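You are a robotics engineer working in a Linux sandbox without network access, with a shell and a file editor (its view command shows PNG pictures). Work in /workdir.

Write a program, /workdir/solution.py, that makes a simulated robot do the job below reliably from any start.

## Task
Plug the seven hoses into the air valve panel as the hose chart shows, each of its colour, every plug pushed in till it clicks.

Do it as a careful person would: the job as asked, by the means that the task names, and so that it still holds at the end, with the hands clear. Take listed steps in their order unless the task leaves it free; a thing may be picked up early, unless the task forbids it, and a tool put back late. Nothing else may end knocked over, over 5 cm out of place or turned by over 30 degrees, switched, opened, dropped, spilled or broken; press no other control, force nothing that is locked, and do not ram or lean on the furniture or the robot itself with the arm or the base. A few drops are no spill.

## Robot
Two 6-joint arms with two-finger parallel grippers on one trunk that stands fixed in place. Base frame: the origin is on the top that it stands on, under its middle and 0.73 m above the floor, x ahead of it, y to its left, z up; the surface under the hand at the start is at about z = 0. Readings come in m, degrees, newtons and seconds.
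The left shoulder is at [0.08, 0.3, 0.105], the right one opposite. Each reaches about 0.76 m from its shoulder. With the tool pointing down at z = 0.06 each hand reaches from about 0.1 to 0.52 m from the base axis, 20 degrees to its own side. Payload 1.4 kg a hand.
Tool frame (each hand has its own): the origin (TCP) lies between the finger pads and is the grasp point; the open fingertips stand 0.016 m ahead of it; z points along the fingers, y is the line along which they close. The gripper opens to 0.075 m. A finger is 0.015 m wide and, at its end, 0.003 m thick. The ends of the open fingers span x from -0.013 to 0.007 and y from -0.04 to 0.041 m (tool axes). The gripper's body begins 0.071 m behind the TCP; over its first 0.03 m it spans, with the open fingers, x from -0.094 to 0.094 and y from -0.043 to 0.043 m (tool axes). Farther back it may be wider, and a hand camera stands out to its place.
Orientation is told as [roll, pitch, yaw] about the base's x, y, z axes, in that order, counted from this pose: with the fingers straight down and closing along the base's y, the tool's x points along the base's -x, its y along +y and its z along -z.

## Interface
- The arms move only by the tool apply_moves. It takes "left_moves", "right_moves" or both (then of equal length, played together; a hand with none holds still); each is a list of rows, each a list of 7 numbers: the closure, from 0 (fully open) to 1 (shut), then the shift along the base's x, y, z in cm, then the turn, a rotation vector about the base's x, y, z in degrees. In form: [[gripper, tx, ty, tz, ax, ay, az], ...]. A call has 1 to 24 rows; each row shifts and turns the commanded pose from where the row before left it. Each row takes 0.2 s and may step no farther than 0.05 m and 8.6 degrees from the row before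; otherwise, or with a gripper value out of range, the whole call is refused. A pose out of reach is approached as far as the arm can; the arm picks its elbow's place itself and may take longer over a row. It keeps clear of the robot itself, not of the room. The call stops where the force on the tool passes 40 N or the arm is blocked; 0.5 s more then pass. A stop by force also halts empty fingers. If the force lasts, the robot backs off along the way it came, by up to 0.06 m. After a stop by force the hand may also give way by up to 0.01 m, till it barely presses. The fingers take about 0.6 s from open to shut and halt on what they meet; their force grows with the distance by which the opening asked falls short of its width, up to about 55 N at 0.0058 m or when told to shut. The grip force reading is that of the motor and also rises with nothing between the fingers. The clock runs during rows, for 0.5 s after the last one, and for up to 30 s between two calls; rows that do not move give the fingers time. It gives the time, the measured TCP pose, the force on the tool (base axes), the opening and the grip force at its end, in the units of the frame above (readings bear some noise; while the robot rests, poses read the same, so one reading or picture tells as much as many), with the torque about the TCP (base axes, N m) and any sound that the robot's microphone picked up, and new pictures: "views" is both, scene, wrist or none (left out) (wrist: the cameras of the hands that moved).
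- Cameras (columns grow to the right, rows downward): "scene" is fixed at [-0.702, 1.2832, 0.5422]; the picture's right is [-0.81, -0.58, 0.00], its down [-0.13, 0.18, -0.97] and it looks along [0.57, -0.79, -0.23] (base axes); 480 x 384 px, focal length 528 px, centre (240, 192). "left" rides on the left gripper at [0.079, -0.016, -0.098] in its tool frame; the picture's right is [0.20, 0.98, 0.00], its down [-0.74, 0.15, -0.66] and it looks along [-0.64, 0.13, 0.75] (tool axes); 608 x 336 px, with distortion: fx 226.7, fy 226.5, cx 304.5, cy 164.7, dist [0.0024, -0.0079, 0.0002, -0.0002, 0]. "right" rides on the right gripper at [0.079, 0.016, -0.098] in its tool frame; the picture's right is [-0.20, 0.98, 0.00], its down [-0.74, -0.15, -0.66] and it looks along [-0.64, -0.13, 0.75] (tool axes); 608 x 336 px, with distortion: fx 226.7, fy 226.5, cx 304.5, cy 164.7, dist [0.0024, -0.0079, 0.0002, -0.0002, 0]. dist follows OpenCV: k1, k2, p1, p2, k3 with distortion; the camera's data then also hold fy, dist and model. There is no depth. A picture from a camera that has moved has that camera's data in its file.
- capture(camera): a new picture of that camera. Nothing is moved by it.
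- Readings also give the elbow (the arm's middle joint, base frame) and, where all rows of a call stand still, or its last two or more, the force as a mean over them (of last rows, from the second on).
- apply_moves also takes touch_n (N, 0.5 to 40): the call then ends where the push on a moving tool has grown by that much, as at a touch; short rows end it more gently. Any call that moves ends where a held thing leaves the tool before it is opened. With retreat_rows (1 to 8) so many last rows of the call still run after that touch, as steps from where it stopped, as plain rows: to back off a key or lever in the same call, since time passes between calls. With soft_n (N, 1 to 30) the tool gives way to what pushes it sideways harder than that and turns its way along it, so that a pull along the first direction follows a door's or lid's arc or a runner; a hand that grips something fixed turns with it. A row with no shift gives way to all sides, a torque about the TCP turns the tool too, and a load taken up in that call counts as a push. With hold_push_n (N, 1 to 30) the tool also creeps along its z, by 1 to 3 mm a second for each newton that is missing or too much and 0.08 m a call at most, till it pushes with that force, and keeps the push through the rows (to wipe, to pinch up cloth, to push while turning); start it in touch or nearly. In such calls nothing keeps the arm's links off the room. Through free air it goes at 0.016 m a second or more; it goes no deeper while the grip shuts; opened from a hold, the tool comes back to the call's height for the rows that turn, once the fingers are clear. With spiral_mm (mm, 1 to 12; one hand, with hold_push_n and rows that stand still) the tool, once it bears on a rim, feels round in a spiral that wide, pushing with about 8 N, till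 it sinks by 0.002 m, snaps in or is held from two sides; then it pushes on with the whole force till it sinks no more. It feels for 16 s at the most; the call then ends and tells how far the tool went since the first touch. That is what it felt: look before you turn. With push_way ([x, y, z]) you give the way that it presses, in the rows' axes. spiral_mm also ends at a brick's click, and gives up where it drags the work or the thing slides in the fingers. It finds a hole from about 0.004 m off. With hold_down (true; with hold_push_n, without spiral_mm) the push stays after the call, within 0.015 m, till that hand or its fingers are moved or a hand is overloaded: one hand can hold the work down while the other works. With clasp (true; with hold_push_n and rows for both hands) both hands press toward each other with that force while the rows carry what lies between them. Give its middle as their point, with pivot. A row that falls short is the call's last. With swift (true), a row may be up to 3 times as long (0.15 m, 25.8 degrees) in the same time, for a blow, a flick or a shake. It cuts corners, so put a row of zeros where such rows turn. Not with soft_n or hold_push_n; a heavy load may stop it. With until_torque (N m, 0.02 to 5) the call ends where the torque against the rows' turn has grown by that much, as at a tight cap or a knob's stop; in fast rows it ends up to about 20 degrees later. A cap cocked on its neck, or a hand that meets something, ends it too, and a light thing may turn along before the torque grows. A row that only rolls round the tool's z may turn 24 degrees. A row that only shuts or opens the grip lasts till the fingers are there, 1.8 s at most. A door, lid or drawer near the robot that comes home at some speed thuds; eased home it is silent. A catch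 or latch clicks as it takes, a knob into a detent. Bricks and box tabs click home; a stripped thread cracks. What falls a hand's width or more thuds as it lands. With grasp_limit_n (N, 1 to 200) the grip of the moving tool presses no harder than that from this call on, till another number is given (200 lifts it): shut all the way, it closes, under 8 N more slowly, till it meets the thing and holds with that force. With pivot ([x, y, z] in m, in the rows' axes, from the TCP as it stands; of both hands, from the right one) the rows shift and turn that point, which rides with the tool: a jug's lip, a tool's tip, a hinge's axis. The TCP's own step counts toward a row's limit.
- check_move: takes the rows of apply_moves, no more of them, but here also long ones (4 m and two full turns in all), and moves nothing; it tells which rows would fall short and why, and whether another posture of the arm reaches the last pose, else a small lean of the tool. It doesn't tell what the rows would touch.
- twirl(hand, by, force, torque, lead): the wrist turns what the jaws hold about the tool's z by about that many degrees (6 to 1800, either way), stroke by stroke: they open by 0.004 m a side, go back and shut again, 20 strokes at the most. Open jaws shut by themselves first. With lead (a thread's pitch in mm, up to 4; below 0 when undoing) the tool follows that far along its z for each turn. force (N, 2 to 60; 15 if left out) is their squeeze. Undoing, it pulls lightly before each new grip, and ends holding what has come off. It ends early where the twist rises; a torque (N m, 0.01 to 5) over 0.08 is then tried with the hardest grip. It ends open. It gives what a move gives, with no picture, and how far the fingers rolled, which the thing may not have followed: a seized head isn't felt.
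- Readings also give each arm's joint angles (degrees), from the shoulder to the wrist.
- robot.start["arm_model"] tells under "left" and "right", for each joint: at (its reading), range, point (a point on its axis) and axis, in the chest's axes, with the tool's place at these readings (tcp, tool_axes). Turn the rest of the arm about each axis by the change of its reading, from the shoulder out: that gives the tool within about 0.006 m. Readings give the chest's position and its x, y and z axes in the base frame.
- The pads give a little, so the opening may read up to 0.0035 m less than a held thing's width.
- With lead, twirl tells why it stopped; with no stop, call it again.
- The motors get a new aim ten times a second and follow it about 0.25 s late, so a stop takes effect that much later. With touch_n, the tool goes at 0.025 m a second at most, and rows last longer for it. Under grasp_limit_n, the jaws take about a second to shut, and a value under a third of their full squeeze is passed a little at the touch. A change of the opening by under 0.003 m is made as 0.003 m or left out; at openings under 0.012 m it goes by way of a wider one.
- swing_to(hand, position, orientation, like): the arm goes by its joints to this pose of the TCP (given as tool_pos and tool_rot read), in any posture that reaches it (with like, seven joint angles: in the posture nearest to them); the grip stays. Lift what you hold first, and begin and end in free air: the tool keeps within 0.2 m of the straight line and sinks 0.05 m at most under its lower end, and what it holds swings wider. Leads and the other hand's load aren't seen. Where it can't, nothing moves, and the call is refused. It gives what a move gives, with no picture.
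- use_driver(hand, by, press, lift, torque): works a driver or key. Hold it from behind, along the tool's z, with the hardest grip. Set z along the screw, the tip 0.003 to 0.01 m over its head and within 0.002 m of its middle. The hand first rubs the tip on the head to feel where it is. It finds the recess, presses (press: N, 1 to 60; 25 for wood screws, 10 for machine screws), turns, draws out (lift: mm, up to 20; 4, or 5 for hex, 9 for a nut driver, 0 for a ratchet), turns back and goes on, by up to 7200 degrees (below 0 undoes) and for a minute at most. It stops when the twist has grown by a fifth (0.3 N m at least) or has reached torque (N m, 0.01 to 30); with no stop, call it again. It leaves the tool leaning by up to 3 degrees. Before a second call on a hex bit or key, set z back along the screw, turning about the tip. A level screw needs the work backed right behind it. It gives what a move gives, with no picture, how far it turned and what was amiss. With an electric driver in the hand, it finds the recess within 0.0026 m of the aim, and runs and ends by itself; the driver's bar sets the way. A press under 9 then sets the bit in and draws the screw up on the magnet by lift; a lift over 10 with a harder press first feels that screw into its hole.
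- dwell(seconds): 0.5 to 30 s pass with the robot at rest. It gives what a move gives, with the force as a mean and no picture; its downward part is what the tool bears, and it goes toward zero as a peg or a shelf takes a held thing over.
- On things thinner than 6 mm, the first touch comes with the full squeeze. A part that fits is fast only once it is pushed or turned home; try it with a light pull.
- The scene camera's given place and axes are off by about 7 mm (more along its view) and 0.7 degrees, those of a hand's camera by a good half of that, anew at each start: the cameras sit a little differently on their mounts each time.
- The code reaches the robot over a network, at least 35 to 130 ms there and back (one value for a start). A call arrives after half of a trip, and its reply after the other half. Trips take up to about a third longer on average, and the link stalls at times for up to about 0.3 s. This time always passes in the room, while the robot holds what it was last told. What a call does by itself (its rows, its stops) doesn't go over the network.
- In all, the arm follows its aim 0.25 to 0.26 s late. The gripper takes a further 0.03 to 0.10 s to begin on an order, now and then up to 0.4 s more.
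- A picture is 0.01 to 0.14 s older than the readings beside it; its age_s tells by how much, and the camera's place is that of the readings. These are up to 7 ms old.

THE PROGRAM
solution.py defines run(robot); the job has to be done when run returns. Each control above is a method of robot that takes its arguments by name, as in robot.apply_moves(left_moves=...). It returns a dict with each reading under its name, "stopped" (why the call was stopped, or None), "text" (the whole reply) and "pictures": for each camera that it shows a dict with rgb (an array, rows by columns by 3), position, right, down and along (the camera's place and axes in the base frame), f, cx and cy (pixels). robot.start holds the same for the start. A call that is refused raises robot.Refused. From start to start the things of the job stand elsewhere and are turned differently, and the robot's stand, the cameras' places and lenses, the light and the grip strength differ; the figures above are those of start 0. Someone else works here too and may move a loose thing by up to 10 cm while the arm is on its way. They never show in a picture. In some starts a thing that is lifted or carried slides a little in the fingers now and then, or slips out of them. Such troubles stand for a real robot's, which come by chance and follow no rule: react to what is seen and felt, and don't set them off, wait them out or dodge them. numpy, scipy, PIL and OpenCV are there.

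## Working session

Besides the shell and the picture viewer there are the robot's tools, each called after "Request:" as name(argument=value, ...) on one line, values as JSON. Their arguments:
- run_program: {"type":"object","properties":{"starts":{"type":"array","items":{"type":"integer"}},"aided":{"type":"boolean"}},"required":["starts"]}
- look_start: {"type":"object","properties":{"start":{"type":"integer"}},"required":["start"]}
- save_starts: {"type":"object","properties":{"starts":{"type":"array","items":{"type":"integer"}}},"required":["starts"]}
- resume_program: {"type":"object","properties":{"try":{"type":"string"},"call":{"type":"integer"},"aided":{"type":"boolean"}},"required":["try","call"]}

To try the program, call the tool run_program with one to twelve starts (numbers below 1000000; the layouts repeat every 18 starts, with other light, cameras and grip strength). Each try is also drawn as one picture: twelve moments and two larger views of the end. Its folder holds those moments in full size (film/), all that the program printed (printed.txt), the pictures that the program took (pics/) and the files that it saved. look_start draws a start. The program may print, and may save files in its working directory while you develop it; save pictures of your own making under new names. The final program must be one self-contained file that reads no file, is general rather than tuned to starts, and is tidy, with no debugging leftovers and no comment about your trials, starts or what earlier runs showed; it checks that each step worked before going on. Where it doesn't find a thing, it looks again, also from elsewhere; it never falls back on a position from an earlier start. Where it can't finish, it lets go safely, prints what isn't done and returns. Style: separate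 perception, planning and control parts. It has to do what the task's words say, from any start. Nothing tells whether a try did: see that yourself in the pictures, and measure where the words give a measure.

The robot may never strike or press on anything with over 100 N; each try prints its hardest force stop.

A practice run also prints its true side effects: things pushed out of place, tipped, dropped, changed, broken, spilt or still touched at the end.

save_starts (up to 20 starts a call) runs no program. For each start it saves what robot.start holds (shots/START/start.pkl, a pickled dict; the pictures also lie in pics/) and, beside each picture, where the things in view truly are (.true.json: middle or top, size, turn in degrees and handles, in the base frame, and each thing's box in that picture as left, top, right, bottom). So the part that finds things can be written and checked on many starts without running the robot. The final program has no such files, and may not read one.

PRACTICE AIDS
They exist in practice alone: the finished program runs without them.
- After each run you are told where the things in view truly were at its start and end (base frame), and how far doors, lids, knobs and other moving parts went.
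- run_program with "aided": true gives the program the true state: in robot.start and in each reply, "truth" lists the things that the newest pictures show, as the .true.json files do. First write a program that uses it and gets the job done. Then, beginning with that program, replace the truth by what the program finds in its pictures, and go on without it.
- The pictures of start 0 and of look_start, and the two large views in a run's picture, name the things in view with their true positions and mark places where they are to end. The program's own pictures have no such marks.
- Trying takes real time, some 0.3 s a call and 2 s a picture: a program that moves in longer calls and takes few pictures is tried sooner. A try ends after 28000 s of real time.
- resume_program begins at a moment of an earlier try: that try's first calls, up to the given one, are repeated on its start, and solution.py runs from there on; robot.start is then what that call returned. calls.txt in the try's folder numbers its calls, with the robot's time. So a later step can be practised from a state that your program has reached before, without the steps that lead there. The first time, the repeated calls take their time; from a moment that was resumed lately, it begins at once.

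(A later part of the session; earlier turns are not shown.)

View /workdir/v/a.png

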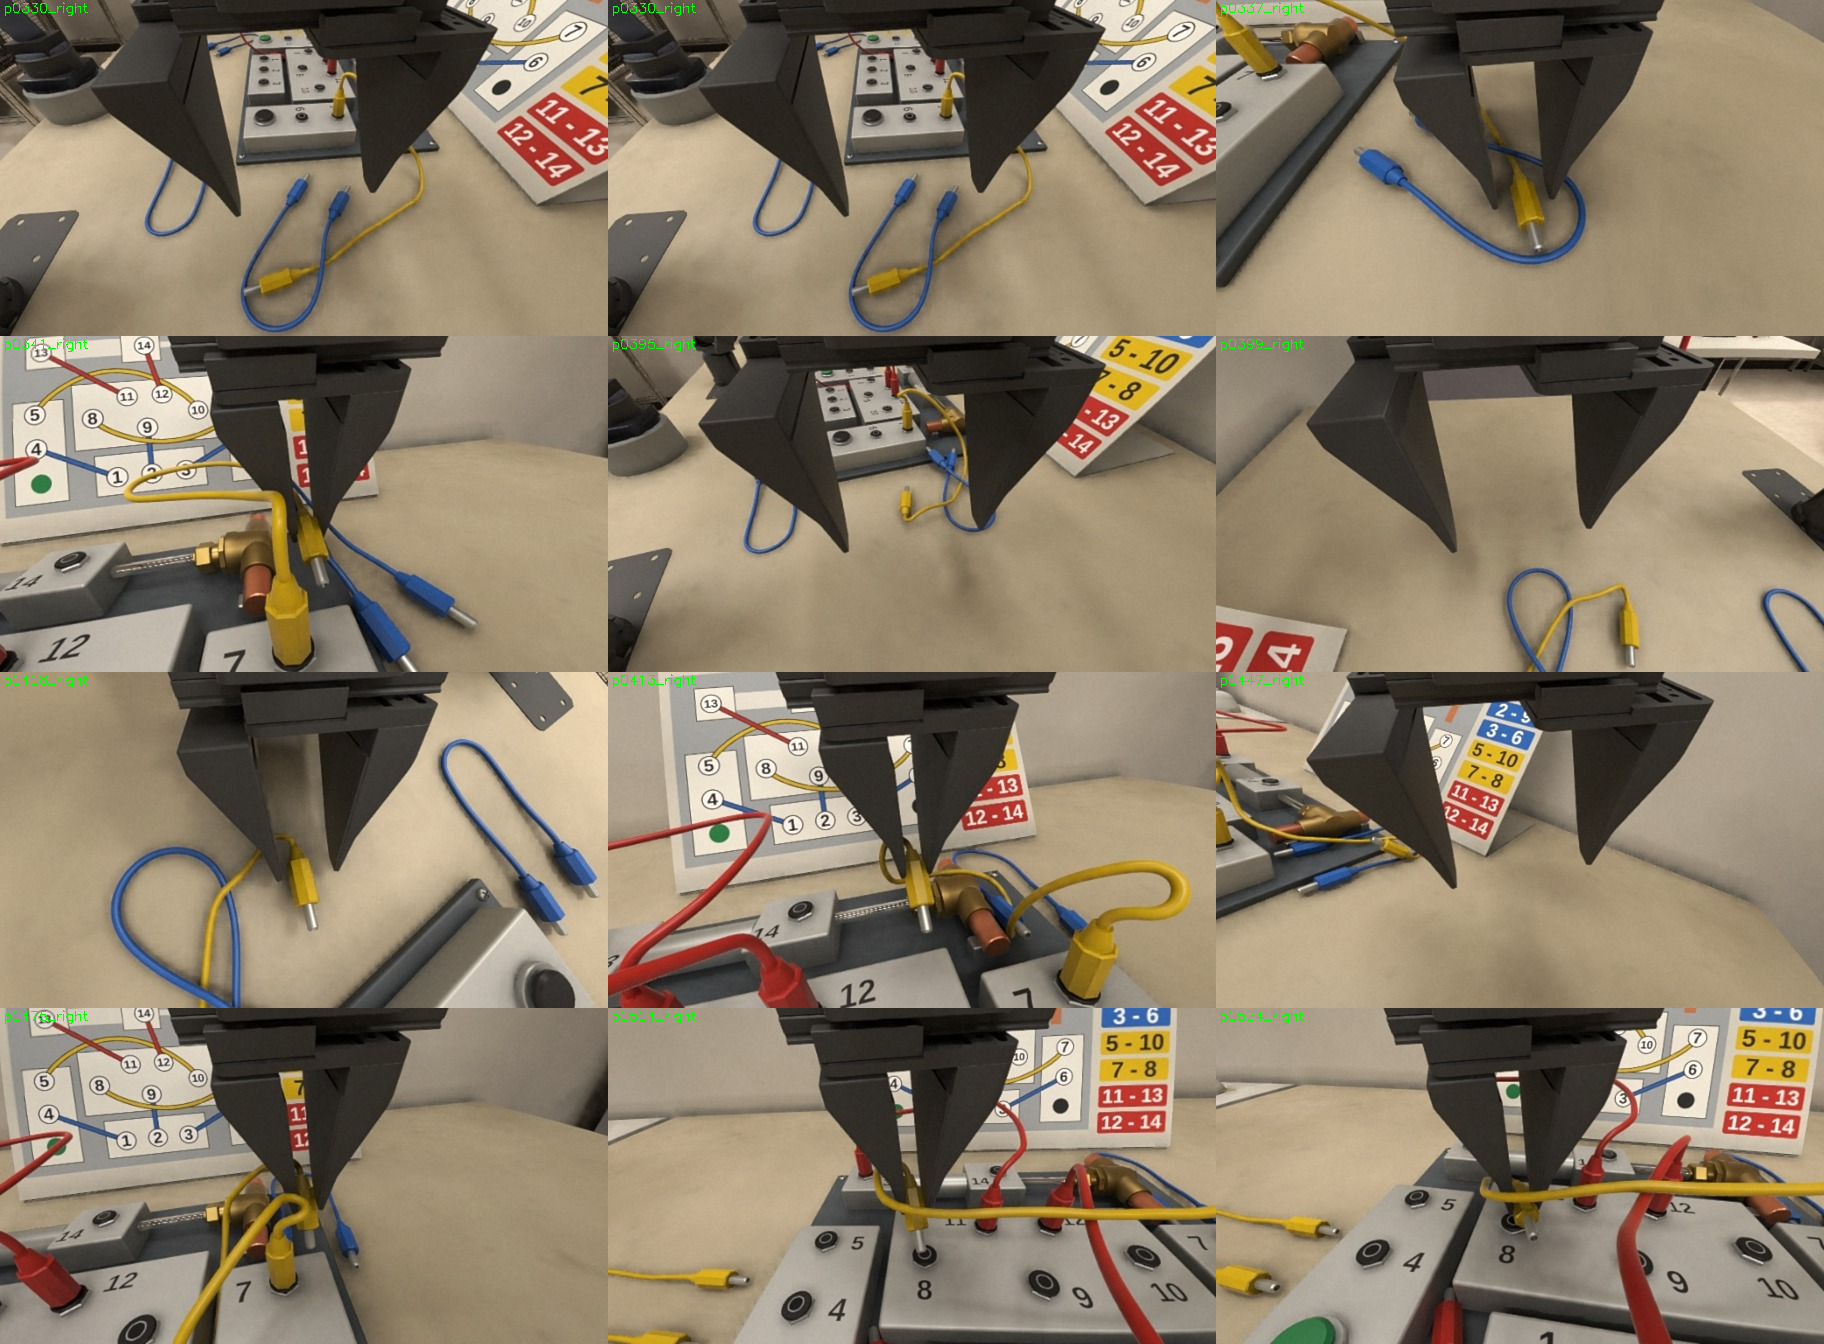

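```bash
cd /workdir; wc -l src/*.py; cat dev/mk.sh; cat dev/ed.py; cat src/a_model.py src/b_geometry.py
```

```text
   101 src/a_model.py
   253 src/b_geometry.py
   335 src/c_track.py
   457 src/d_plug.py
   251 src/e_world.py
   532 src/f_plan.py
   162 src/g_arm.py
   377 src/h_hand.py
   339 src/i_job.py
  2807 total
#!/bin/bash
# mk.sh LIMIT [run call] : build solution.py with the tracer
cd /workdir; cat src/*.py dev/trace.py > solution.py
if [ -n "$2" ]; then echo "LIMIT=$1; RESUME=('$2',$3)" >> solution.py; else echo "LIMIT=$1; RESUME=None" >> solution.py; fi
python3 -c "import ast;ast.parse(open('/workdir/solution.py').read())"; python3 -m pyflakes src/../solution.py 2>/dev/null | grep undefined
exit 0
def sub(p,*pairs):
    s=open(p).read()
    for a,b in zip(pairs[::2],pairs[1::2]):
        assert s.count(a)==1,(p,a,s.count(a)); s=s.replace(a,b)
    open(p,'w').write(s)
def between(p,a,b,new):
    s=open(p).read(); i=s.index(a); j=s.index(b,i) if b else len(s); open(p,'w').write(s[:i]+new+s[j:])
A,B,C,Dd,E_,F,G,H,I=['/workdir/src/'+n+'.py' for n in 'a_model b_geometry c_track d_plug e_world f_plan g_arm h_hand i_job'.split()]
"""Plugs the seven air hoses into the valve panel as the hose chart shows.

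Parts: the known shapes, geometry, perception, planning, control and the job.
Lengths are in metres, joint angles in degrees, other angles in radians.
"""
import collections
import contextlib
import copy
import functools
import itertools
import math
from dataclasses import dataclass, replace

import cv2
import numpy as np
from scipy.ndimage import map_coordinates
from scipy.spatial import cKDTree
from scipy.spatial.transform import Rotation

# ======================================================================================
# Known shapes
# ======================================================================================

MM = 0.001
UP = np.array([0.0, 0.0, 1.0])
SIDES = ("left", "right")

COLOURS = ("red", "yellow", "blue")
HOSE_LENGTHS = {"red": 0.27, "yellow": 0.33, "blue": 0.23}
# A hose curls to a U. With one plug seated, a long one lets the other lie where it is dragged, up to about
# these angles from the way that it curls; a short one stands up and sets it on end at this distance.
CURL_PLAY, SHORT_HOSE, HANGING_SPAN = {"red": 1.1, "yellow": 1.5, "blue": 0.4}, 0.25, 0.06
Hose = collections.namedtuple("Hose", "colour sockets")
# The hose chart, from the back of the panel to its front, so that finished hoses are least in the way.
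CHART = (Hose("red", (12, 14)), Hose("red", (11, 13)), Hose("yellow", (5, 10)), Hose("yellow", (7, 8)),
         Hose("blue", (2, 9)), Hose("blue", (1, 4)), Hose("blue", (3, 6)))
PLUG_SPACING = 0.045
# How much less than its length a hose spans when its free plug trails over the table, the hand's
# height at which that plug hangs under it, and the height at which the hand is over a seated hose.
TRAIL_SLACK, HANGING_HEIGHT, LOOP_HEIGHT = 0.105, 0.21, 0.19

# The panel in its own frame: x towards the chart, y to the left, z up from the table.
PLATE_TOP, BLOCK_TOP, COLLAR_MID, COLLAR_TOP = 0.0074, 0.0338, 0.0385, 0.0397
COLLAR_RING, COLLAR_ROUND = 0.00662, 0.00107
SOCKETS = {n: np.array(xy) * MM for n, xy in {
    1: (-82, 42), 2: (-82, 0), 3: (-82, -42), 4: (-35, 135), 5: (10, 135), 6: (-35, -135),
    7: (10, -135), 8: (-2, 66), 9: (-20, 0), 10: (-2, -66), 11: (24, 22), 12: (24, -22),
    13: (95, 125), 14: (95, -5)}.items()}
# The sockets from which a hose reaches well out over the table, with what it costs if a plug only waits there.
OUTER_SOCKETS = {1: 5.5, 2: 5.5, 3: 5.5, 4: 3.5, 5: 3.0, 6: 3.5, 7: 3.0, 13: 3.0}
BUTTONS = np.array([(-79, 132), (-79, -132)]) * MM
PLATE = np.array([-118.0, 131.6, -174.8, 174.8]) * MM
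BLOCKS = np.array([(-104.9, 27.8, 100.2, 162.2), (-104.9, 27.8, -162.2, -100.2),
                   (-42.9, 45.8, -89.6, 89.6), (-104.9, -52.3, -67.6, 67.6),
                   (71.7, 117.4, 95.3, 144.5), (71.7, 117.4, -24.5, 24.5)]) * MM
# Cylinder, piston rod and brass valve as boxes (x0, x1, y0, y1, z0, z1).
FITTINGS = np.array([(81, 108, 24, 96, 0, 33), (91, 98, -78, -24, 0, 24),
                     (80, 109, -130, -72, 0, 36), (44, 140, -130, -105, 0, 34)]) * MM
# Walls of the blocks that can stand a plug upright: two ends, and the inward direction in degrees.
OUTER_WALLS = np.array([(-104.9, -57, -104.9, 57, 0), (-104.9, 110, -104.9, 152, 0), (-104.9, -152, -104.9, -110, 0),
                        (-95, 162.2, 18, 162.2, -90), (-95, -162.2, 18, -162.2, 90),
                        (82, 144.5, 107, 144.5, -90)]) * [MM, MM, MM, MM, 1]
INNER_WALLS = np.array([(-94, 100.2, -61, 100.2, 90), (-94, -100.2, -61, -100.2, -90), (-94, 67.6, -63, 67.6, -90),
                        (-94, -67.6, -63, -67.6, 90), (-42.9, 79, -42.9, 79, 0), (-42.9, -79, -42.9, -79, 0),
                        (45.8, -79, 45.8, 79, 180), (27.8, 110, 27.8, 152, 180), (27.8, -152, 27.8, -144, 180),
                        (71.7, 106, 71.7, 134, 0), (71.7, -14, 71.7, 14, 0)]) * [MM, MM, MM, MM, 1]

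# The chart's stand, measured from the green dot on it: the dot's height, the foot's distance
# in front of it, the left and right ends, the top, and how far the face leans back.
DOT_HEIGHT, CHART_FOOT, CHART_LEFT, CHART_RIGHT, CHART_TOP, CHART_LEAN = 0.054, 0.032, 0.05, 0.372, 0.27, 0.52

# The plug along its axis, from the middle of the eight-sided body towards the stem.
BODY_HALF, BODY_FLAT, STEM_END, STEM_RADIUS = 0.012, 0.0065, 0.026, 0.003
BODY_RINGS = ((0.006, BODY_HALF), (BODY_FLAT, 0.0115), (BODY_FLAT, -0.0115), (0.006, -BODY_HALF))
CONE_END, CONE_RADII, HOSE_RADIUS, RIM_RADIUS, STEM_BEVEL = -0.020, (0.005, 0.0033), 0.002, 0.0054, 0.0015
CONE_RINGS = ((CONE_RADII[0], -BODY_HALF), (CONE_RADII[1], CONE_END))
STEM_RINGS = ((STEM_RADIUS, BODY_HALF), (STEM_RADIUS, STEM_END))
OCTAGON = np.array([(math.cos(a), math.sin(a), 0.0) for a in np.radians(np.arange(22.5, 360, 45))]) / 0.9239

# Outline of the two fingers as the left camera sees them (tool frame, fingers shut).
# The right gripper is the mirror image.
FINGER_OUTLINES = (
    np.array([(-46.9, -1.2, -42.3), (-11.2, -0.1, 13.7), (6.8, 0.3, 16.2), (7.0, -2.6, 14.2),
              (7.2, -7.2, -12.1), (9.1, -23.7, -55.3), (9.2, -23.7, -63.0),
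              (-10.4, -23.3, -63.4)]) * MM,
    np.array([(-44.6, 0.6, -37.3), (-5.5, 0.3, 14.7), (7.2, 0.3, 14.8), (7.2, 3.0, 14.5),
              (7.2, 7.8, -11.9), (7.9, 22.7, -49.5), (8.2, 22.5, -71.7)]) * MM)
FULL_OPENING, WIDE_OPENING, PICK_OPENING, NARROW_OPENING, SNUG_OPENING = 0.075, 0.044, 0.03, 0.021, 0.017
# The fingers' ends and where the pads hold a plug (tool frame).
FINGERTIP, PAD = 0.0155, np.array([0.0005, 0.0, 0.0105])
# The places on its axis at which a flat and a steep plug are held, and the last one at which it can be.
END_HOLD, STEEP_HOLD, LAST_HOLD = -0.011, -0.0075, -0.0135
# The angles in the tool at which a plug can be pushed into a socket.
UPRIGHT = np.radians((50, 102))
# A finger in steps from its tip (x0, thickness, z0, z1), and the rest of the left hand as boxes.
FINGER_STEPS = np.array([(-8, 4, 9, 15.5), (-16, 6, -1, 9), (-25, 8, -13, -1), (-35, 14, -27, -13),
                         (-47, 20, -42, -27), (-60, 24, -66, -42)]) * MM
HAND_BOXES = np.array([(-94, 10, -45, 45, -170, -66), (62, 95, -34, 2, -118, -84),
                       (10, 62, -22, -2, -130, -105)]) * MM
# The robot's own posts on the table: x, y, radius and height.
POSTS = np.array([(0.0, 0.0, 0.055, 0.6), (0.06, 0.3, 0.05, 0.4), (0.06, -0.3, 0.05, 0.4)])


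# ======================================================================================
# Geometry
# ======================================================================================

def unit(v):
    return v / np.maximum(np.linalg.norm(v, axis=-1, keepdims=True), 1e-12)


def turn(rotvec):
    return cv2.Rodrigues(np.asarray(rotvec, float))[0]


def turn_between(R_from, R_to):
    return Rotation.from_matrix(R_to @ R_from.T).as_rotvec()


def heading(angle):
    return np.array([math.cos(angle), math.sin(angle), 0.0])


def skew(v):
    return np.array([[0, -v[2], v[1]], [v[2], 0, -v[0]], [-v[1], v[0], 0]])


@dataclass
class Pose:
    p: np.ndarray
    R: np.ndarray

    def __matmul__(self, other):
        return Pose(self.p + self.R @ other.p, self.R @ other.R)

    def inverse(self):
        return Pose(-self.R.T @ self.p, self.R.T)

    def apply(self, points):
        return np.asarray(points) @ self.R.T + self.p

    def local(self, points):
        return (np.asarray(points) - self.p) @ self.R

    def shifted(self, shift):
        return Pose(self.p + shift, self.R)

    def moved(self, twist):
        return Pose(self.p + twist[:3], turn(twist[3:]) @ self.R)

    def twist_to(self, other):
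        return np.r_[other.p - self.p, turn_between(self.R, other.R)]


def box_distance(points, boxes):
    """Signed distance from each point to each box (x0, x1, y0, y1, z0, z1)."""
    gap = np.maximum(boxes[:, 0::2] - points[:, None], points[:, None] - boxes[:, 1::2])
    return np.linalg.norm(np.maximum(gap, 0), axis=2) + np.minimum(gap.max(2), 0)


def first_hit(boxes, eye, rays):
    """How many ray lengths from the eye each ray first meets one of the boxes."""
    rays = np.where(np.abs(rays) < 1e-9, 1e-9, rays)[:, None]
    near, far = (boxes[:, 0::2] - eye) / rays, (boxes[:, 1::2] - eye) / rays
    enter, leave = np.minimum(near, far).max(2), np.maximum(near, far).min(2)
    return np.where((enter < leave) & (leave > 0), enter, np.inf).min(1)


def grid(*axes):
    return np.stack(np.meshgrid(*axes, indexing="ij"), -1).reshape(-1, len(axes))


def leaning(direction, lean):
    """Tool axes with the body side towards a heading and the fingers leaning that way."""
    return turn(UP * direction) @ turn([0, -lean, 0]) @ np.diag([-1.0, 1.0, -1.0])


def hose_curve(start, start_way, end, end_way, length):
    """Points on a smooth curve of this length that leaves each end in the given direction."""
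    t = np.linspace(0, 1, 25)[:, None]
    chord = (1 - t) ** 2 * (1 + 2 * t) * start + t ** 2 * (3 - 2 * t) * end
    bulge = 3 * t * (1 - t) * ((1 - t) * start_way + t * end_way)
    curves = chord + np.linspace(0.01, length, 30)[:, None, None] * bulge
    return curves[np.abs(np.linalg.norm(np.diff(curves, axis=1), axis=2).sum(1) - length).argmin()]


def panel_boxes(filled=(), shrink=0.0):
    """Everything solid on the plate, with the plugs in the filled sockets, in the panel's frame."""
    blocks = np.c_[BLOCKS, np.zeros(len(BLOCKS)), np.full(len(BLOCKS), BLOCK_TOP)]
    posts = [(x, y, 0.014, BLOCK_TOP + 0.009) for x, y in BUTTONS] + [(*SOCKETS[n], 0.008, 0.07) for n in filled]
    posts = [(x - half, x + half, y - half, y + half, 0, top) for x, y, half, top in posts]
    return np.vstack([blocks, FITTINGS, posts]) + shrink * np.array([1, -1, 1, -1, 0, -1])


class Kinematics:
    """Closed-form model of one arm: base yaw, three pitch joints, wrist yaw and roll."""

    UPPER, FORE, BEND, WRIST, HAND, ASIDE, SHOULDER = 0.264, 0.2522, 0.2402, 0.074, 0.1662, 0.044, 0.02

    def __init__(self, side, model, chest):
        self.sign = 1 if side == "left" else -1
        self.base = np.array(chest) + [model["point"][0][0], model["point"][0][1], model["point"][1][2]]
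        self.low, self.high = np.delete(np.array(model["range"]), 2, axis=0).T

    def chain(self, q):
        """The tool's pose, and a point on each joint's axis with that axis."""
        a = np.radians(q)
        out = heading(-self.sign * a[0])
        across = np.array([-out[1], out[0], 0.0])

        def pitched(angle):
            return math.sin(angle) * out + math.cos(angle) * UP

        shoulder = self.base + self.SHOULDER * out
        elbow = shoulder + self.UPPER * pitched(a[1])
        wrist = elbow + self.FORE * pitched(a[1] + a[2] - self.BEND)
        pitch, yaw, roll = a[1] + a[2] + a[3], self.sign * (a[4] - math.pi / 2), -self.sign * a[5]
        hub = wrist + self.WRIST * pitched(pitch)
        x0 = pitched(pitch + math.pi / 2)
        z = math.cos(yaw) * pitched(pitch) + math.sin(yaw) * across
        y0 = math.cos(yaw) * across - math.sin(yaw) * pitched(pitch)
        x = math.cos(roll) * x0 + math.sin(roll) * y0
        y = math.cos(roll) * y0 - math.sin(roll) * x0
        tool = Pose(hub + self.HAND * z + self.ASIDE * x, np.array([x, y, z]).T)
        axes = np.array([-self.sign * UP, across, across, across, -self.sign * x0, -self.sign * z])
        return tool, np.array([self.base, shoulder, elbow, wrist, hub, hub]), axes

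    def forward(self, q):
        return self.chain(q)[0]

    def inverse(self, tool):
        x, z = tool.R[:, 0], tool.R[:, 2]
        hub = tool.p - self.HAND * z - self.ASIDE * x - self.base
        swing = math.atan2(hub[1], hub[0])
        out = heading(swing)
        across = np.array([-out[1], out[0], 0.0])
        pitch = math.atan2(z @ out, z[2]) % (2 * math.pi)
        yaw = math.asin(max(-1.0, min(1.0, z @ across)))
        r = math.hypot(hub[0], hub[1]) - self.SHOULDER - self.WRIST * math.sin(pitch)
        h = hub[2] - self.WRIST * math.cos(pitch)
        cos_elbow = (r * r + h * h - self.UPPER ** 2 - self.FORE ** 2) / (2 * self.UPPER * self.FORE)
        if abs(cos_elbow) >= 1:
            return None
        bend = math.acos(cos_elbow)
        lift = math.atan2(r, h) - math.atan2(self.FORE * math.sin(bend), self.UPPER + self.FORE * cos_elbow)
        x0 = math.cos(pitch) * out - math.sin(pitch) * UP
        y0 = math.cos(yaw) * across - math.sin(yaw) * (math.sin(pitch) * out + math.cos(pitch) * UP)
        roll = math.atan2(x @ y0, x @ x0)
        elbow = bend + self.BEND
        return np.degrees([-self.sign * swing, lift, elbow, pitch - lift - elbow,
                           self.sign * yaw + math.pi / 2, -self.sign * roll])

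    def margin(self, q):
        """Degrees to the nearest joint limit or to the stretched elbow."""
        return float(min((q - self.low).min(), (self.high - q).min(), q[2] - 26))

    def body_margin(self, tool):
        """The same, roughly, for how far the gripper's body keeps from the arm's own post and from the trunk."""
        body = tool.apply([0.0, 0.0, -0.095])
        return 400 * min(np.linalg.norm(body - self.base) - 0.15, np.linalg.norm(body[:2]) - 0.115)

    def gravity_torques(self, q):
        tool, at, axes = self.chain(q)
        masses = ((1, 1.3, (at[1] + at[2]) / 2), (2, 1.0, (at[2] + at[3]) / 2),
                  (3, 0.45, (at[3] + at[4]) / 2), (4, 1.0, at[4] + 0.05 * tool.R[:, 2]))
        torques = np.zeros(6)
        for link, mass, centre in masses:
            lever = centre - at[:link + 1]
            torques[:link + 1] += 9.81 * mass * (lever[:, 0] * axes[:link + 1, 1]
                                                 - lever[:, 1] * axes[:link + 1, 0])
        return torques


class View:
    """One picture with the lens and the pose (right, down, along) of its camera."""

    def __init__(self, picture):
        self.rgb = np.ascontiguousarray(picture["rgb"][..., :3])
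        self.grey = cv2.GaussianBlur(self.rgb.astype(np.float32).mean(2), (0, 0), 0.5)
        u, _, vt = np.linalg.svd(np.column_stack([picture["right"], picture["down"], picture["along"]]))
        self.pose = Pose(np.array(picture["position"], float), u @ vt)
        self.focal = np.array([picture["f"], picture.get("fy", picture["f"])])
        self.centre = np.array([picture["cx"], picture["cy"]])
        self.dist = np.array(picture.get("dist", np.zeros(5)), float)
        self.size = np.array(self.grey.shape[::-1])
        self.horizon = np.full(self.grey.shape, np.inf)
        red, green, blue = cv2.GaussianBlur(self.rgb.astype(np.float32), (0, 0), 0.5).transpose(2, 0, 1)
        tints = np.array([red - 1.2 * green, green - 1.2 * blue, blue - np.maximum(red, 0.6 * green)])
        # From 0 to 1, how surely a pixel has each of the hoses' colours.
        self.colours = np.clip(tints / (np.array([red, green, blue]) + 12) / 0.42, 0, 1)

    def at(self, pose):
        other = copy.copy(self)
        other.pose = pose
        return other

    def cut_off(self, horizon):
        """This view with nothing shown beyond the given distance at each pixel."""
        other = copy.copy(self)
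        other.horizon = np.minimum(self.horizon, horizon)
        return other

    def behind(self, frame, boxes):
        """This view without what the boxes, given in that frame, hide."""
        width, height = self.size // 2
        rays = self.rays(grid(np.arange(height), np.arange(width))[:, ::-1] * 2 + 0.5) @ frame.R
        distance = first_hit(boxes, frame.local(self.pose.p), rays).reshape(height, width)
        return self.cut_off(np.kron(distance, np.ones((2, 2))) + 0.003)

    def of(self, colour):
        """This view without what hoses of the other colours hide."""
        others = np.delete(self.colours, COLOURS.index(colour), axis=0).max(0)
        return self.cut_off(np.where(others > 0.6, 0, np.inf))

    def _distortion(self, x, y):
        k1, k2, p1, p2, k3 = self.dist
        r2 = np.minimum(x * x + y * y, 4.0)
        gain = r2 * (k1 + r2 * (k2 + r2 * k3))
        return (x * gain + 2 * p1 * x * y + p2 * (r2 + 2 * x * x),
                y * gain + 2 * p2 * x * y + p1 * (r2 + 2 * y * y))

    def project(self, points):
        local = self.pose.local(points)
        depth = np.maximum(local[..., 2], 1e-3)
        x, y = np.clip(local[..., 0] / depth, -20, 20), np.clip(local[..., 1] / depth, -20, 20)
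        dx, dy = self._distortion(x, y)
        return np.stack([x + dx, y + dy], -1) * self.focal + self.centre

    def rays(self, pixels):
        seen = (np.asarray(pixels, float) - self.centre) / self.focal
        x, y = seen[..., 0], seen[..., 1]
        for _ in range(4):
            dx, dy = self._distortion(x, y)
            x, y = seen[..., 0] - dx, seen[..., 1] - dy
        return unit(np.stack([x, y, np.ones_like(x)], -1) @ self.pose.R.T)

    def on_level(self, pixels, z):
        rays = self.rays(pixels)
        return self.pose.p + rays * ((z - self.pose.p[2]) / np.minimum(rays[..., 2], -1e-3))[..., None]

    def depth(self, points):
        return self.pose.local(points)[..., 2]

    def shows(self, points, border=3):
        """Which points lie in the picture and are not known to be hidden."""
        pixels = self.project(points)
        inside = ((pixels >= border) & (pixels <= self.size - 1 - border)).all(-1)
        index = np.clip(np.rint(pixels), 0, self.size - 1).astype(int)
        near = np.linalg.norm(points - self.pose.p, axis=-1) < self.horizon[index[..., 1], index[..., 0]]
        return inside & near & (self.depth(points) > 0.02)

    def sample(self, image, points):
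        pixels = self.project(points)
        return map_coordinates(image, [pixels[..., 1], pixels[..., 0]], order=1, mode="nearest")
```

```bash
cd /workdir; cat src/i_job.py
```

```text
# ======================================================================================
# The job
# ======================================================================================

class Job:
    # How often a hose may fail in one round, and the seconds after which no more is tried.
    TRIES, ROUNDS, PATIENCE = 12, 3, 3600

    def __init__(self, robot):
        start = robot.start
        kinematics = {side: Kinematics(side, start["arm_model"][side], start["chest position"]) for side in SIDES}
        mounts = {side: read_pose(start, side).inverse() @ View(start["pictures"][side]).pose for side in SIDES}
        self.robot, self.calibration = robot, Calibration(kinematics, mounts)
        self.world = World(self.calibration)
        self.hands = {side: Hand(Arm(robot, side, self.calibration), self.world) for side in SIDES}
        self.active, self.lost_at, self.layouts = None, None, []

    # ---------------------------------------------------------------- moving about

    def rest_pose(self, side):
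        """A pose for this hand that leaves the panel to the other one and keeps off the hoses."""
        kinematics, soft = self.calibration.kinematics[side], SoftThings(self.world.soft_things())
        poses = [Pose(np.r_[kinematics.base[:2], 0.19] + 0.22 * heading(swing), leaning(swing, 0.4))
                 for swing in kinematics.sign * np.array([0.8, 1.1, 1.4])]
        return min(poses, key=lambda pose: soft.cost(side, pose, FULL_OPENING, 0.06))

    def use(self, side, things):
        """The hand of that side, after the other one has made room."""
        if self.active not in (None, side):
            self.hands[self.active].travel(self.rest_pose(self.active), things)
        self.active = side
        return self.hands[side]

    def look_from_best(self, choose, things, least):
        """The view from the pose that choose(viewpoints, joints, soft things) likes best, or None."""
        soft, options = SoftThings(things), []
        for side, hand in self.hands.items():
            worth, tool = choose(hand.viewpoints, hand.arm.q, soft)
            options.append((worth * (1.0 if side == self.active else 0.6), side, tool))
        worth, side, tool = max(options, key=lambda option: option[0])
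        if worth <= least:
            return None
        hand = self.use(side, things)
        hand.travel(tool, things, FULL_OPENING)
        return hand.look()

    # ---------------------------------------------------------------- finding things

    def take_in(self, view):
        """Notes the chart in a view and drops the plugs that have gone; returns it without the panel."""
        world = self.world
        view = view.behind(self.calibration.panel, panel_boxes(tuple(world.seated)))
        for dot in find_chart_dots(view, self.calibration.panel):
            world.dot = dot if world.dot is None else (world.dot + dot) / 2
        for plug in list(world.plugs):
            around = plug.pose.p + grid((-0.01, 0, 0.01), (-0.01, 0, 0.01), [0.0])
            if (shows_well(view.of(plug.colour), around).all()
                    and fullness(view, plug.colour, around, 0.004).max() < 0.3):
                world.forget(plug)
        return view

    def on_table(self, points):
        """Which points lie where a plug can lie on the table and be reached."""
        reach = np.linalg.norm(points[:, None, :2] - POSTS[1:, :2], axis=2).min(1)
        return (points[:, 0] > 0.0) & (reach < 0.68) & (self.world.gaps(points) > 0.003)

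    def note_lying(self, view):
        for colour in COLOURS:
            for plug in find_lying_plugs(view, colour, self.on_table):
                if plug.score > 0.85:
                    self.world.note(plug)

    def find_panel(self):
        """Looks over the table with both hands until the panel's edges are matched; returns the views."""
        shots = []
        for swings in ((-0.6,), (-1.1, 0.0), (0.5,)):
            for side, hand in self.hands.items():
                arm = hand.arm
                for swing in np.multiply(swings, arm.kinematics.sign):
                    tool = Pose(np.r_[arm.kinematics.base[:2], 0.14] + 0.3 * heading(swing), leaning(swing, 0.0))
                    hand.run(joint_line(arm.q, arm.kinematics.inverse(tool)))
                    view = arm.picture()
                    shots.append((*search_panel(view.at(self.calibration.camera(side, arm.q))), side, arm.q, view))
                hand.run(joint_line(arm.q, arm.kinematics.inverse(self.rest_pose(side))))
            shots.sort(key=lambda shot: -shot[0])
            self.calibration.place_panel(shots[0][1])
            views, matched = [], 0
            for _, _, side, q, view in shots:
                self.calibration.arm_moved(side, q)
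                matched = max(matched, self.calibration.see_panel(side, q, view, ()))
                views.append(view.at(self.calibration.camera(side, q)))
            if shots[0][0] > 150 and matched > 130:
                return views
        raise Trouble("the valve panel was not found")

    def survey(self, enough, views=(), middle=None):
        """Looks over the table round the panel, or round a point, until enough() or all is seen."""
        places = grid(np.arange(0.06, 0.7, 0.03), np.arange(-0.81, 0.82, 0.03), [BODY_FLAT])
        if middle is None:
            distance = box_distance(self.calibration.panel.local(places), np.r_[PLATE, -1, 1][None])[:, 0]
            weights = np.exp(-(distance / 0.16) ** 2)
        else:
            weights = np.exp(-(np.linalg.norm(places - middle, axis=1) / 0.13) ** 2)
        keep = self.on_table(places) & (weights > 0.02)
        places, weights, views = places[keep], weights[keep], list(views)
        for _ in range(16):
            for view in views:
                self.note_lying(view)
                weights[np.all([shows_well(view, places + shift) for shift in 0.015 * np.r_[np.eye(3), -np.eye(3)]],
                               axis=0)] *= 0.1
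            if enough():
                return
            view = self.look_from_best(lambda poses, q, soft: poses.to_cover(places, weights, q, soft),
                                       self.world.soft_things(), 0.2)
            if view is None:
                return
            views = [self.take_in(view)]

    def find_chart(self):
        """Looks behind the panel for the chart's dot, which tells how much room the hands have there."""
        places, views = self.calibration.panel.apply(grid([0.22], np.arange(0.04, 0.3, 0.04), [DOT_HEIGHT])), []
        while self.world.dot is None and len(views) < 3:
            view = self.look_from_best(lambda poses, q, soft: poses.to_inspect(places, views, q, soft, 0.3),
                                       self.world.soft_things(), 0.0)
            if view is None:
                return
            views.append(view)
            self.note_lying(self.take_in(view))

    def scan(self, search, most):
        """Gives the search up to so many views, until it is sure of its plug."""
        world = self.world
        things = world.soft_things() + ([] if search.anchor is None else world.hanging_hose(search.anchor))
        while not search.sure and len(search.views) < most:
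            places = search.places[world.gaps(search.places) > 0.002]
            view = self.look_from_best(lambda poses, q, soft: poses.to_inspect(places, search.views, q, soft), things, 0.0)
            if view is None:
                break
            search.add(self.take_in(view))
        return search

    def free_plug(self, colour, anchor):
        """The other plug of the hose that sits in this socket."""
        world = self.world
        reach = HOSE_LENGTHS[colour] - 0.06
        plug = self.scan(PlugSearch(world, colour, world.mouth(anchor), reach, self.lost_at, anchor), 9).plug
        if plug is None:
            raise Stuck(f"the other plug of the hose in socket {anchor} was not found")
        if world.curls.get(anchor) is None:
            world.curls[anchor] = round(np.angle(complex(*(plug.pose.p - world.mouth(anchor))[:2]), deg=True))
        return plug

    def loose_plugs(self, colour):
        """The plugs to begin a hose with: those of one that has been lost or put down, or else all of the colour."""
        world, place, known = self.world, self.lost_at, self.world.loose(colour)
        self.lost_at = None
        if place is not None and len(known) < 2 * world.unbegun(colour):
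            search = self.scan(PlugSearch(world, colour, place, 0.18, place, None), 5)
            for view in search.views:
                self.note_lying(view)
            if search.plug is not None:
                world.note(search.plug)
                return [plug for plug in (search.plug, world.partner(search.plug)) if plug is not None]
            self.survey(lambda: len(world.loose(colour)) > len(known), middle=place)
        if not world.loose(colour):
            self.survey(lambda: world.loose(colour))
        if not world.loose(colour):
            self.lost_at = self.calibration.panel.p
            raise Trouble(f"no loose {colour} plug was found")
        return world.loose(colour)

    def inspect(self):
        """Looks at all seated plugs; those that are missing count as unplugged again."""
        world, unseen, views = self.world, list(self.world.seated), []
        while unseen and len(views) < 8:
            places = np.array([world.seat(socket).p for socket in unseen]) + BODY_HALF * UP
            view = self.look_from_best(lambda poses, q, soft: poses.to_inspect(places, views, q, soft, 0.3),
                                       world.soft_things(), 0.0)
            if view is None:
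                break
            views.append(view)
            for socket in list(unseen):
                shares = [plug_share(view, world.seated[socket].colour, world.seat(socket)) for view in views]
                votes = sum((share > 0.7) - (share < 0.35) for share in shares if share is not None)
                if votes < -1:
                    print(f"The plug in socket {socket} has come out.")
                    del world.seated[socket]
                if votes < -1 or votes > 0:
                    unseen.remove(socket)

    # ---------------------------------------------------------------- plugging

    def planner(self, hose, failures):
        return Planner(self.world, hose, failures, () if self.world.ends(hose) else self.layouts)

    def pick(self, hose, source, failures):
        """Takes a plug of the hose, the one in the source socket or else a free one; returns the hand."""
        world = self.world
        anchor = next((n for n in world.ends(hose) if n != source), None)
        if source is not None:
            curl = world.curls.get(source)
            plugs = [Plug(hose.colour, world.seat(source), curl=None if curl is None else heading(math.radians(curl)))]
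        else:
            plugs = self.loose_plugs(hose.colour) if anchor is None else [self.free_plug(hose.colour, anchor)]
        world.seated.pop(source, None)
        try:
            _, grasp = self.planner(hose, failures).grasp(plugs, self.active)
            self.lost_at = (plugs[0] if grasp is None else grasp.plug).pose.p
            if grasp is None:
                raise Stuck(f"no {hose.colour} plug can be reached")
            things = world.soft_things() + ([] if anchor is None else world.hanging_hose(anchor, grasp.plug))
            hand, partner = self.use(grasp.side, things), world.partner(grasp.plug)
            try:
                hand.take(grasp, things) if source is None else hand.unplug(grasp, source, things)
            finally:
                world.forget(grasp.plug, partner)
        except Trouble:
            if source is not None:
                world.seated[source] = hose
            raise
        hand.leash = None if anchor is None else (anchor, grasp.trail.outlet)
        return hand

    def plug_in(self, hose, source, failures):
        """Brings one plug of the hose into a socket; if that fails, it is put down."""
        world, hand = self.world, self.pick(hose, source, failures)
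        planner = self.planner(hose, failures)
        try:
            insertion = self.bring_home(hand, planner)
        except Trouble as trouble:
            hand.put_down(None if isinstance(trouble, HeldUp) else
                          planner.lay_down(hand.side, hand.held, hand.grasp.trail.outlet, hand.arm.tool),
                          world.soft_things())
            self.lost_at = hand.arm.tool.p
            raise
        world.seated[insertion.socket], world.curls[insertion.socket], self.lost_at = hose, insertion.curl, None
        if insertion.landing is not None:
            self.lost_at = 0.75 * insertion.landing + 0.25 * world.mouth(insertion.socket)
            self.layouts.append((insertion.socket, insertion.landing))

    def bring_home(self, hand, planner):
        """Stands the held plug upright, if need be, and inserts it; returns the insertion."""
        things, swivels = self.world.soft_things(), 0
        for _ in range(6):
            cost, insertion = planner.insertion(hand.side, hand.held, hand.grasp.trail, hand.arm.q)
            swivel_cost, swivel = planner.swivel(hand.side, hand.held, hand.grasp.trail, hand.arm.q)
            if swivel_cost < cost and swivels < 3:
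                swivels += 1
                hand.stand_up(swivel, things)
            elif insertion is None:
                break
            elif hand.insert(insertion, things):
                return insertion
        raise Trouble("the plug could not be brought upright")

    def is_done(self, hose):
        return sorted(self.world.ends(hose)) == sorted(hose.sockets)

    def connect(self, hose):
        """Plugs one hose in at both ends, trying anew after any trouble."""
        world, failures, setbacks, self.layouts = self.world, 0, 0, []
        if any(world.seated.get(socket, hose) != hose for socket in hose.sockets):
            return
        while failures < self.TRIES and not self.is_done(hose):
            if max(hand.arm.time for hand in self.hands.values()) > self.PATIENCE:
                raise Trouble("the work has taken too long")
            ends = world.ends(hose)
            source = next((n for n in ends if (n not in hose.sockets if len(ends) == 2 else setbacks > 2)), None)
            if ends and self.lost_at is None:
                self.lost_at = world.mouth(ends[0])
            try:
                if any(hand.arm.pops for hand in self.hands.values()):
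                    for hand in self.hands.values():
                        hand.arm.pops = 0
                    self.inspect()
                else:
                    self.plug_in(hose, source, failures)
                    setbacks = 0
            except Trouble as trouble:
                failures += 1
                setbacks = (setbacks + (3 if isinstance(trouble, Stuck) else 1)) * bool(world.ends(hose))
                print(f"Hose {hose.sockets[0]}-{hose.sockets[1]}: {trouble}; trying again.")
                self.let_go()
        self.lost_at = None

    def let_go(self):
        """Opens and lifts a hand that has been left down among the things."""
        if self.active is not None and self.hands[self.active].arm.tool.p[2] < 0.1:
            with contextlib.suppress(Trouble):
                self.hands[self.active].release()

    def prepare(self):
        for side, hand in self.hands.items():
            self.calibration.see_fingers(side, View(self.robot.start["pictures"][side]), hand.arm.width)
        views = [self.take_in(view) for view in self.find_panel()]
        for side, hand in self.hands.items():
            lens = View(self.robot.start["pictures"][side]).at(self.calibration.mount(side))
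            hand.viewpoints = Viewpoints(self.world, side, lens.cut_off(gripper_horizon(lens, side, FULL_OPENING)))
        self.survey(lambda: all(len(self.world.loose(colour)) >= 2 * [hose.colour for hose in CHART].count(colour)
                                for colour in COLOURS), views)
        self.find_chart()

    def run(self):
        self.prepare()
        for _ in range(self.ROUNDS):
            given_up = []
            while left := [hose for hose in CHART if not self.is_done(hose) and hose not in given_up]:
                self.connect(left[0])
                if not self.is_done(left[0]):
                    given_up.append(left[0])
            with contextlib.suppress(Trouble):
                self.inspect()
            if all(map(self.is_done, CHART)):
                return

    def finish(self):
        """Takes the hands away and tells what is not done."""
        self.let_go()
        for side, hand in self.hands.items():
            for _ in range(2):
                with contextlib.suppress(Trouble):
                    hand.travel(self.rest_pose(side), self.world.soft_things())
                    break
        for hose in CHART:
            if not self.is_done(hose):
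                print(f"Not done: the {hose.colour} hose from socket {hose.sockets[0]} to {hose.sockets[1]}.")
        if all(map(self.is_done, CHART)):
            print("All seven hoses are plugged in.")


def run(robot):
    job = Job(robot)
    try:
        job.run()
    except Trouble as trouble:
        print(f"Stopped: {trouble}.")
    job.finish()
```

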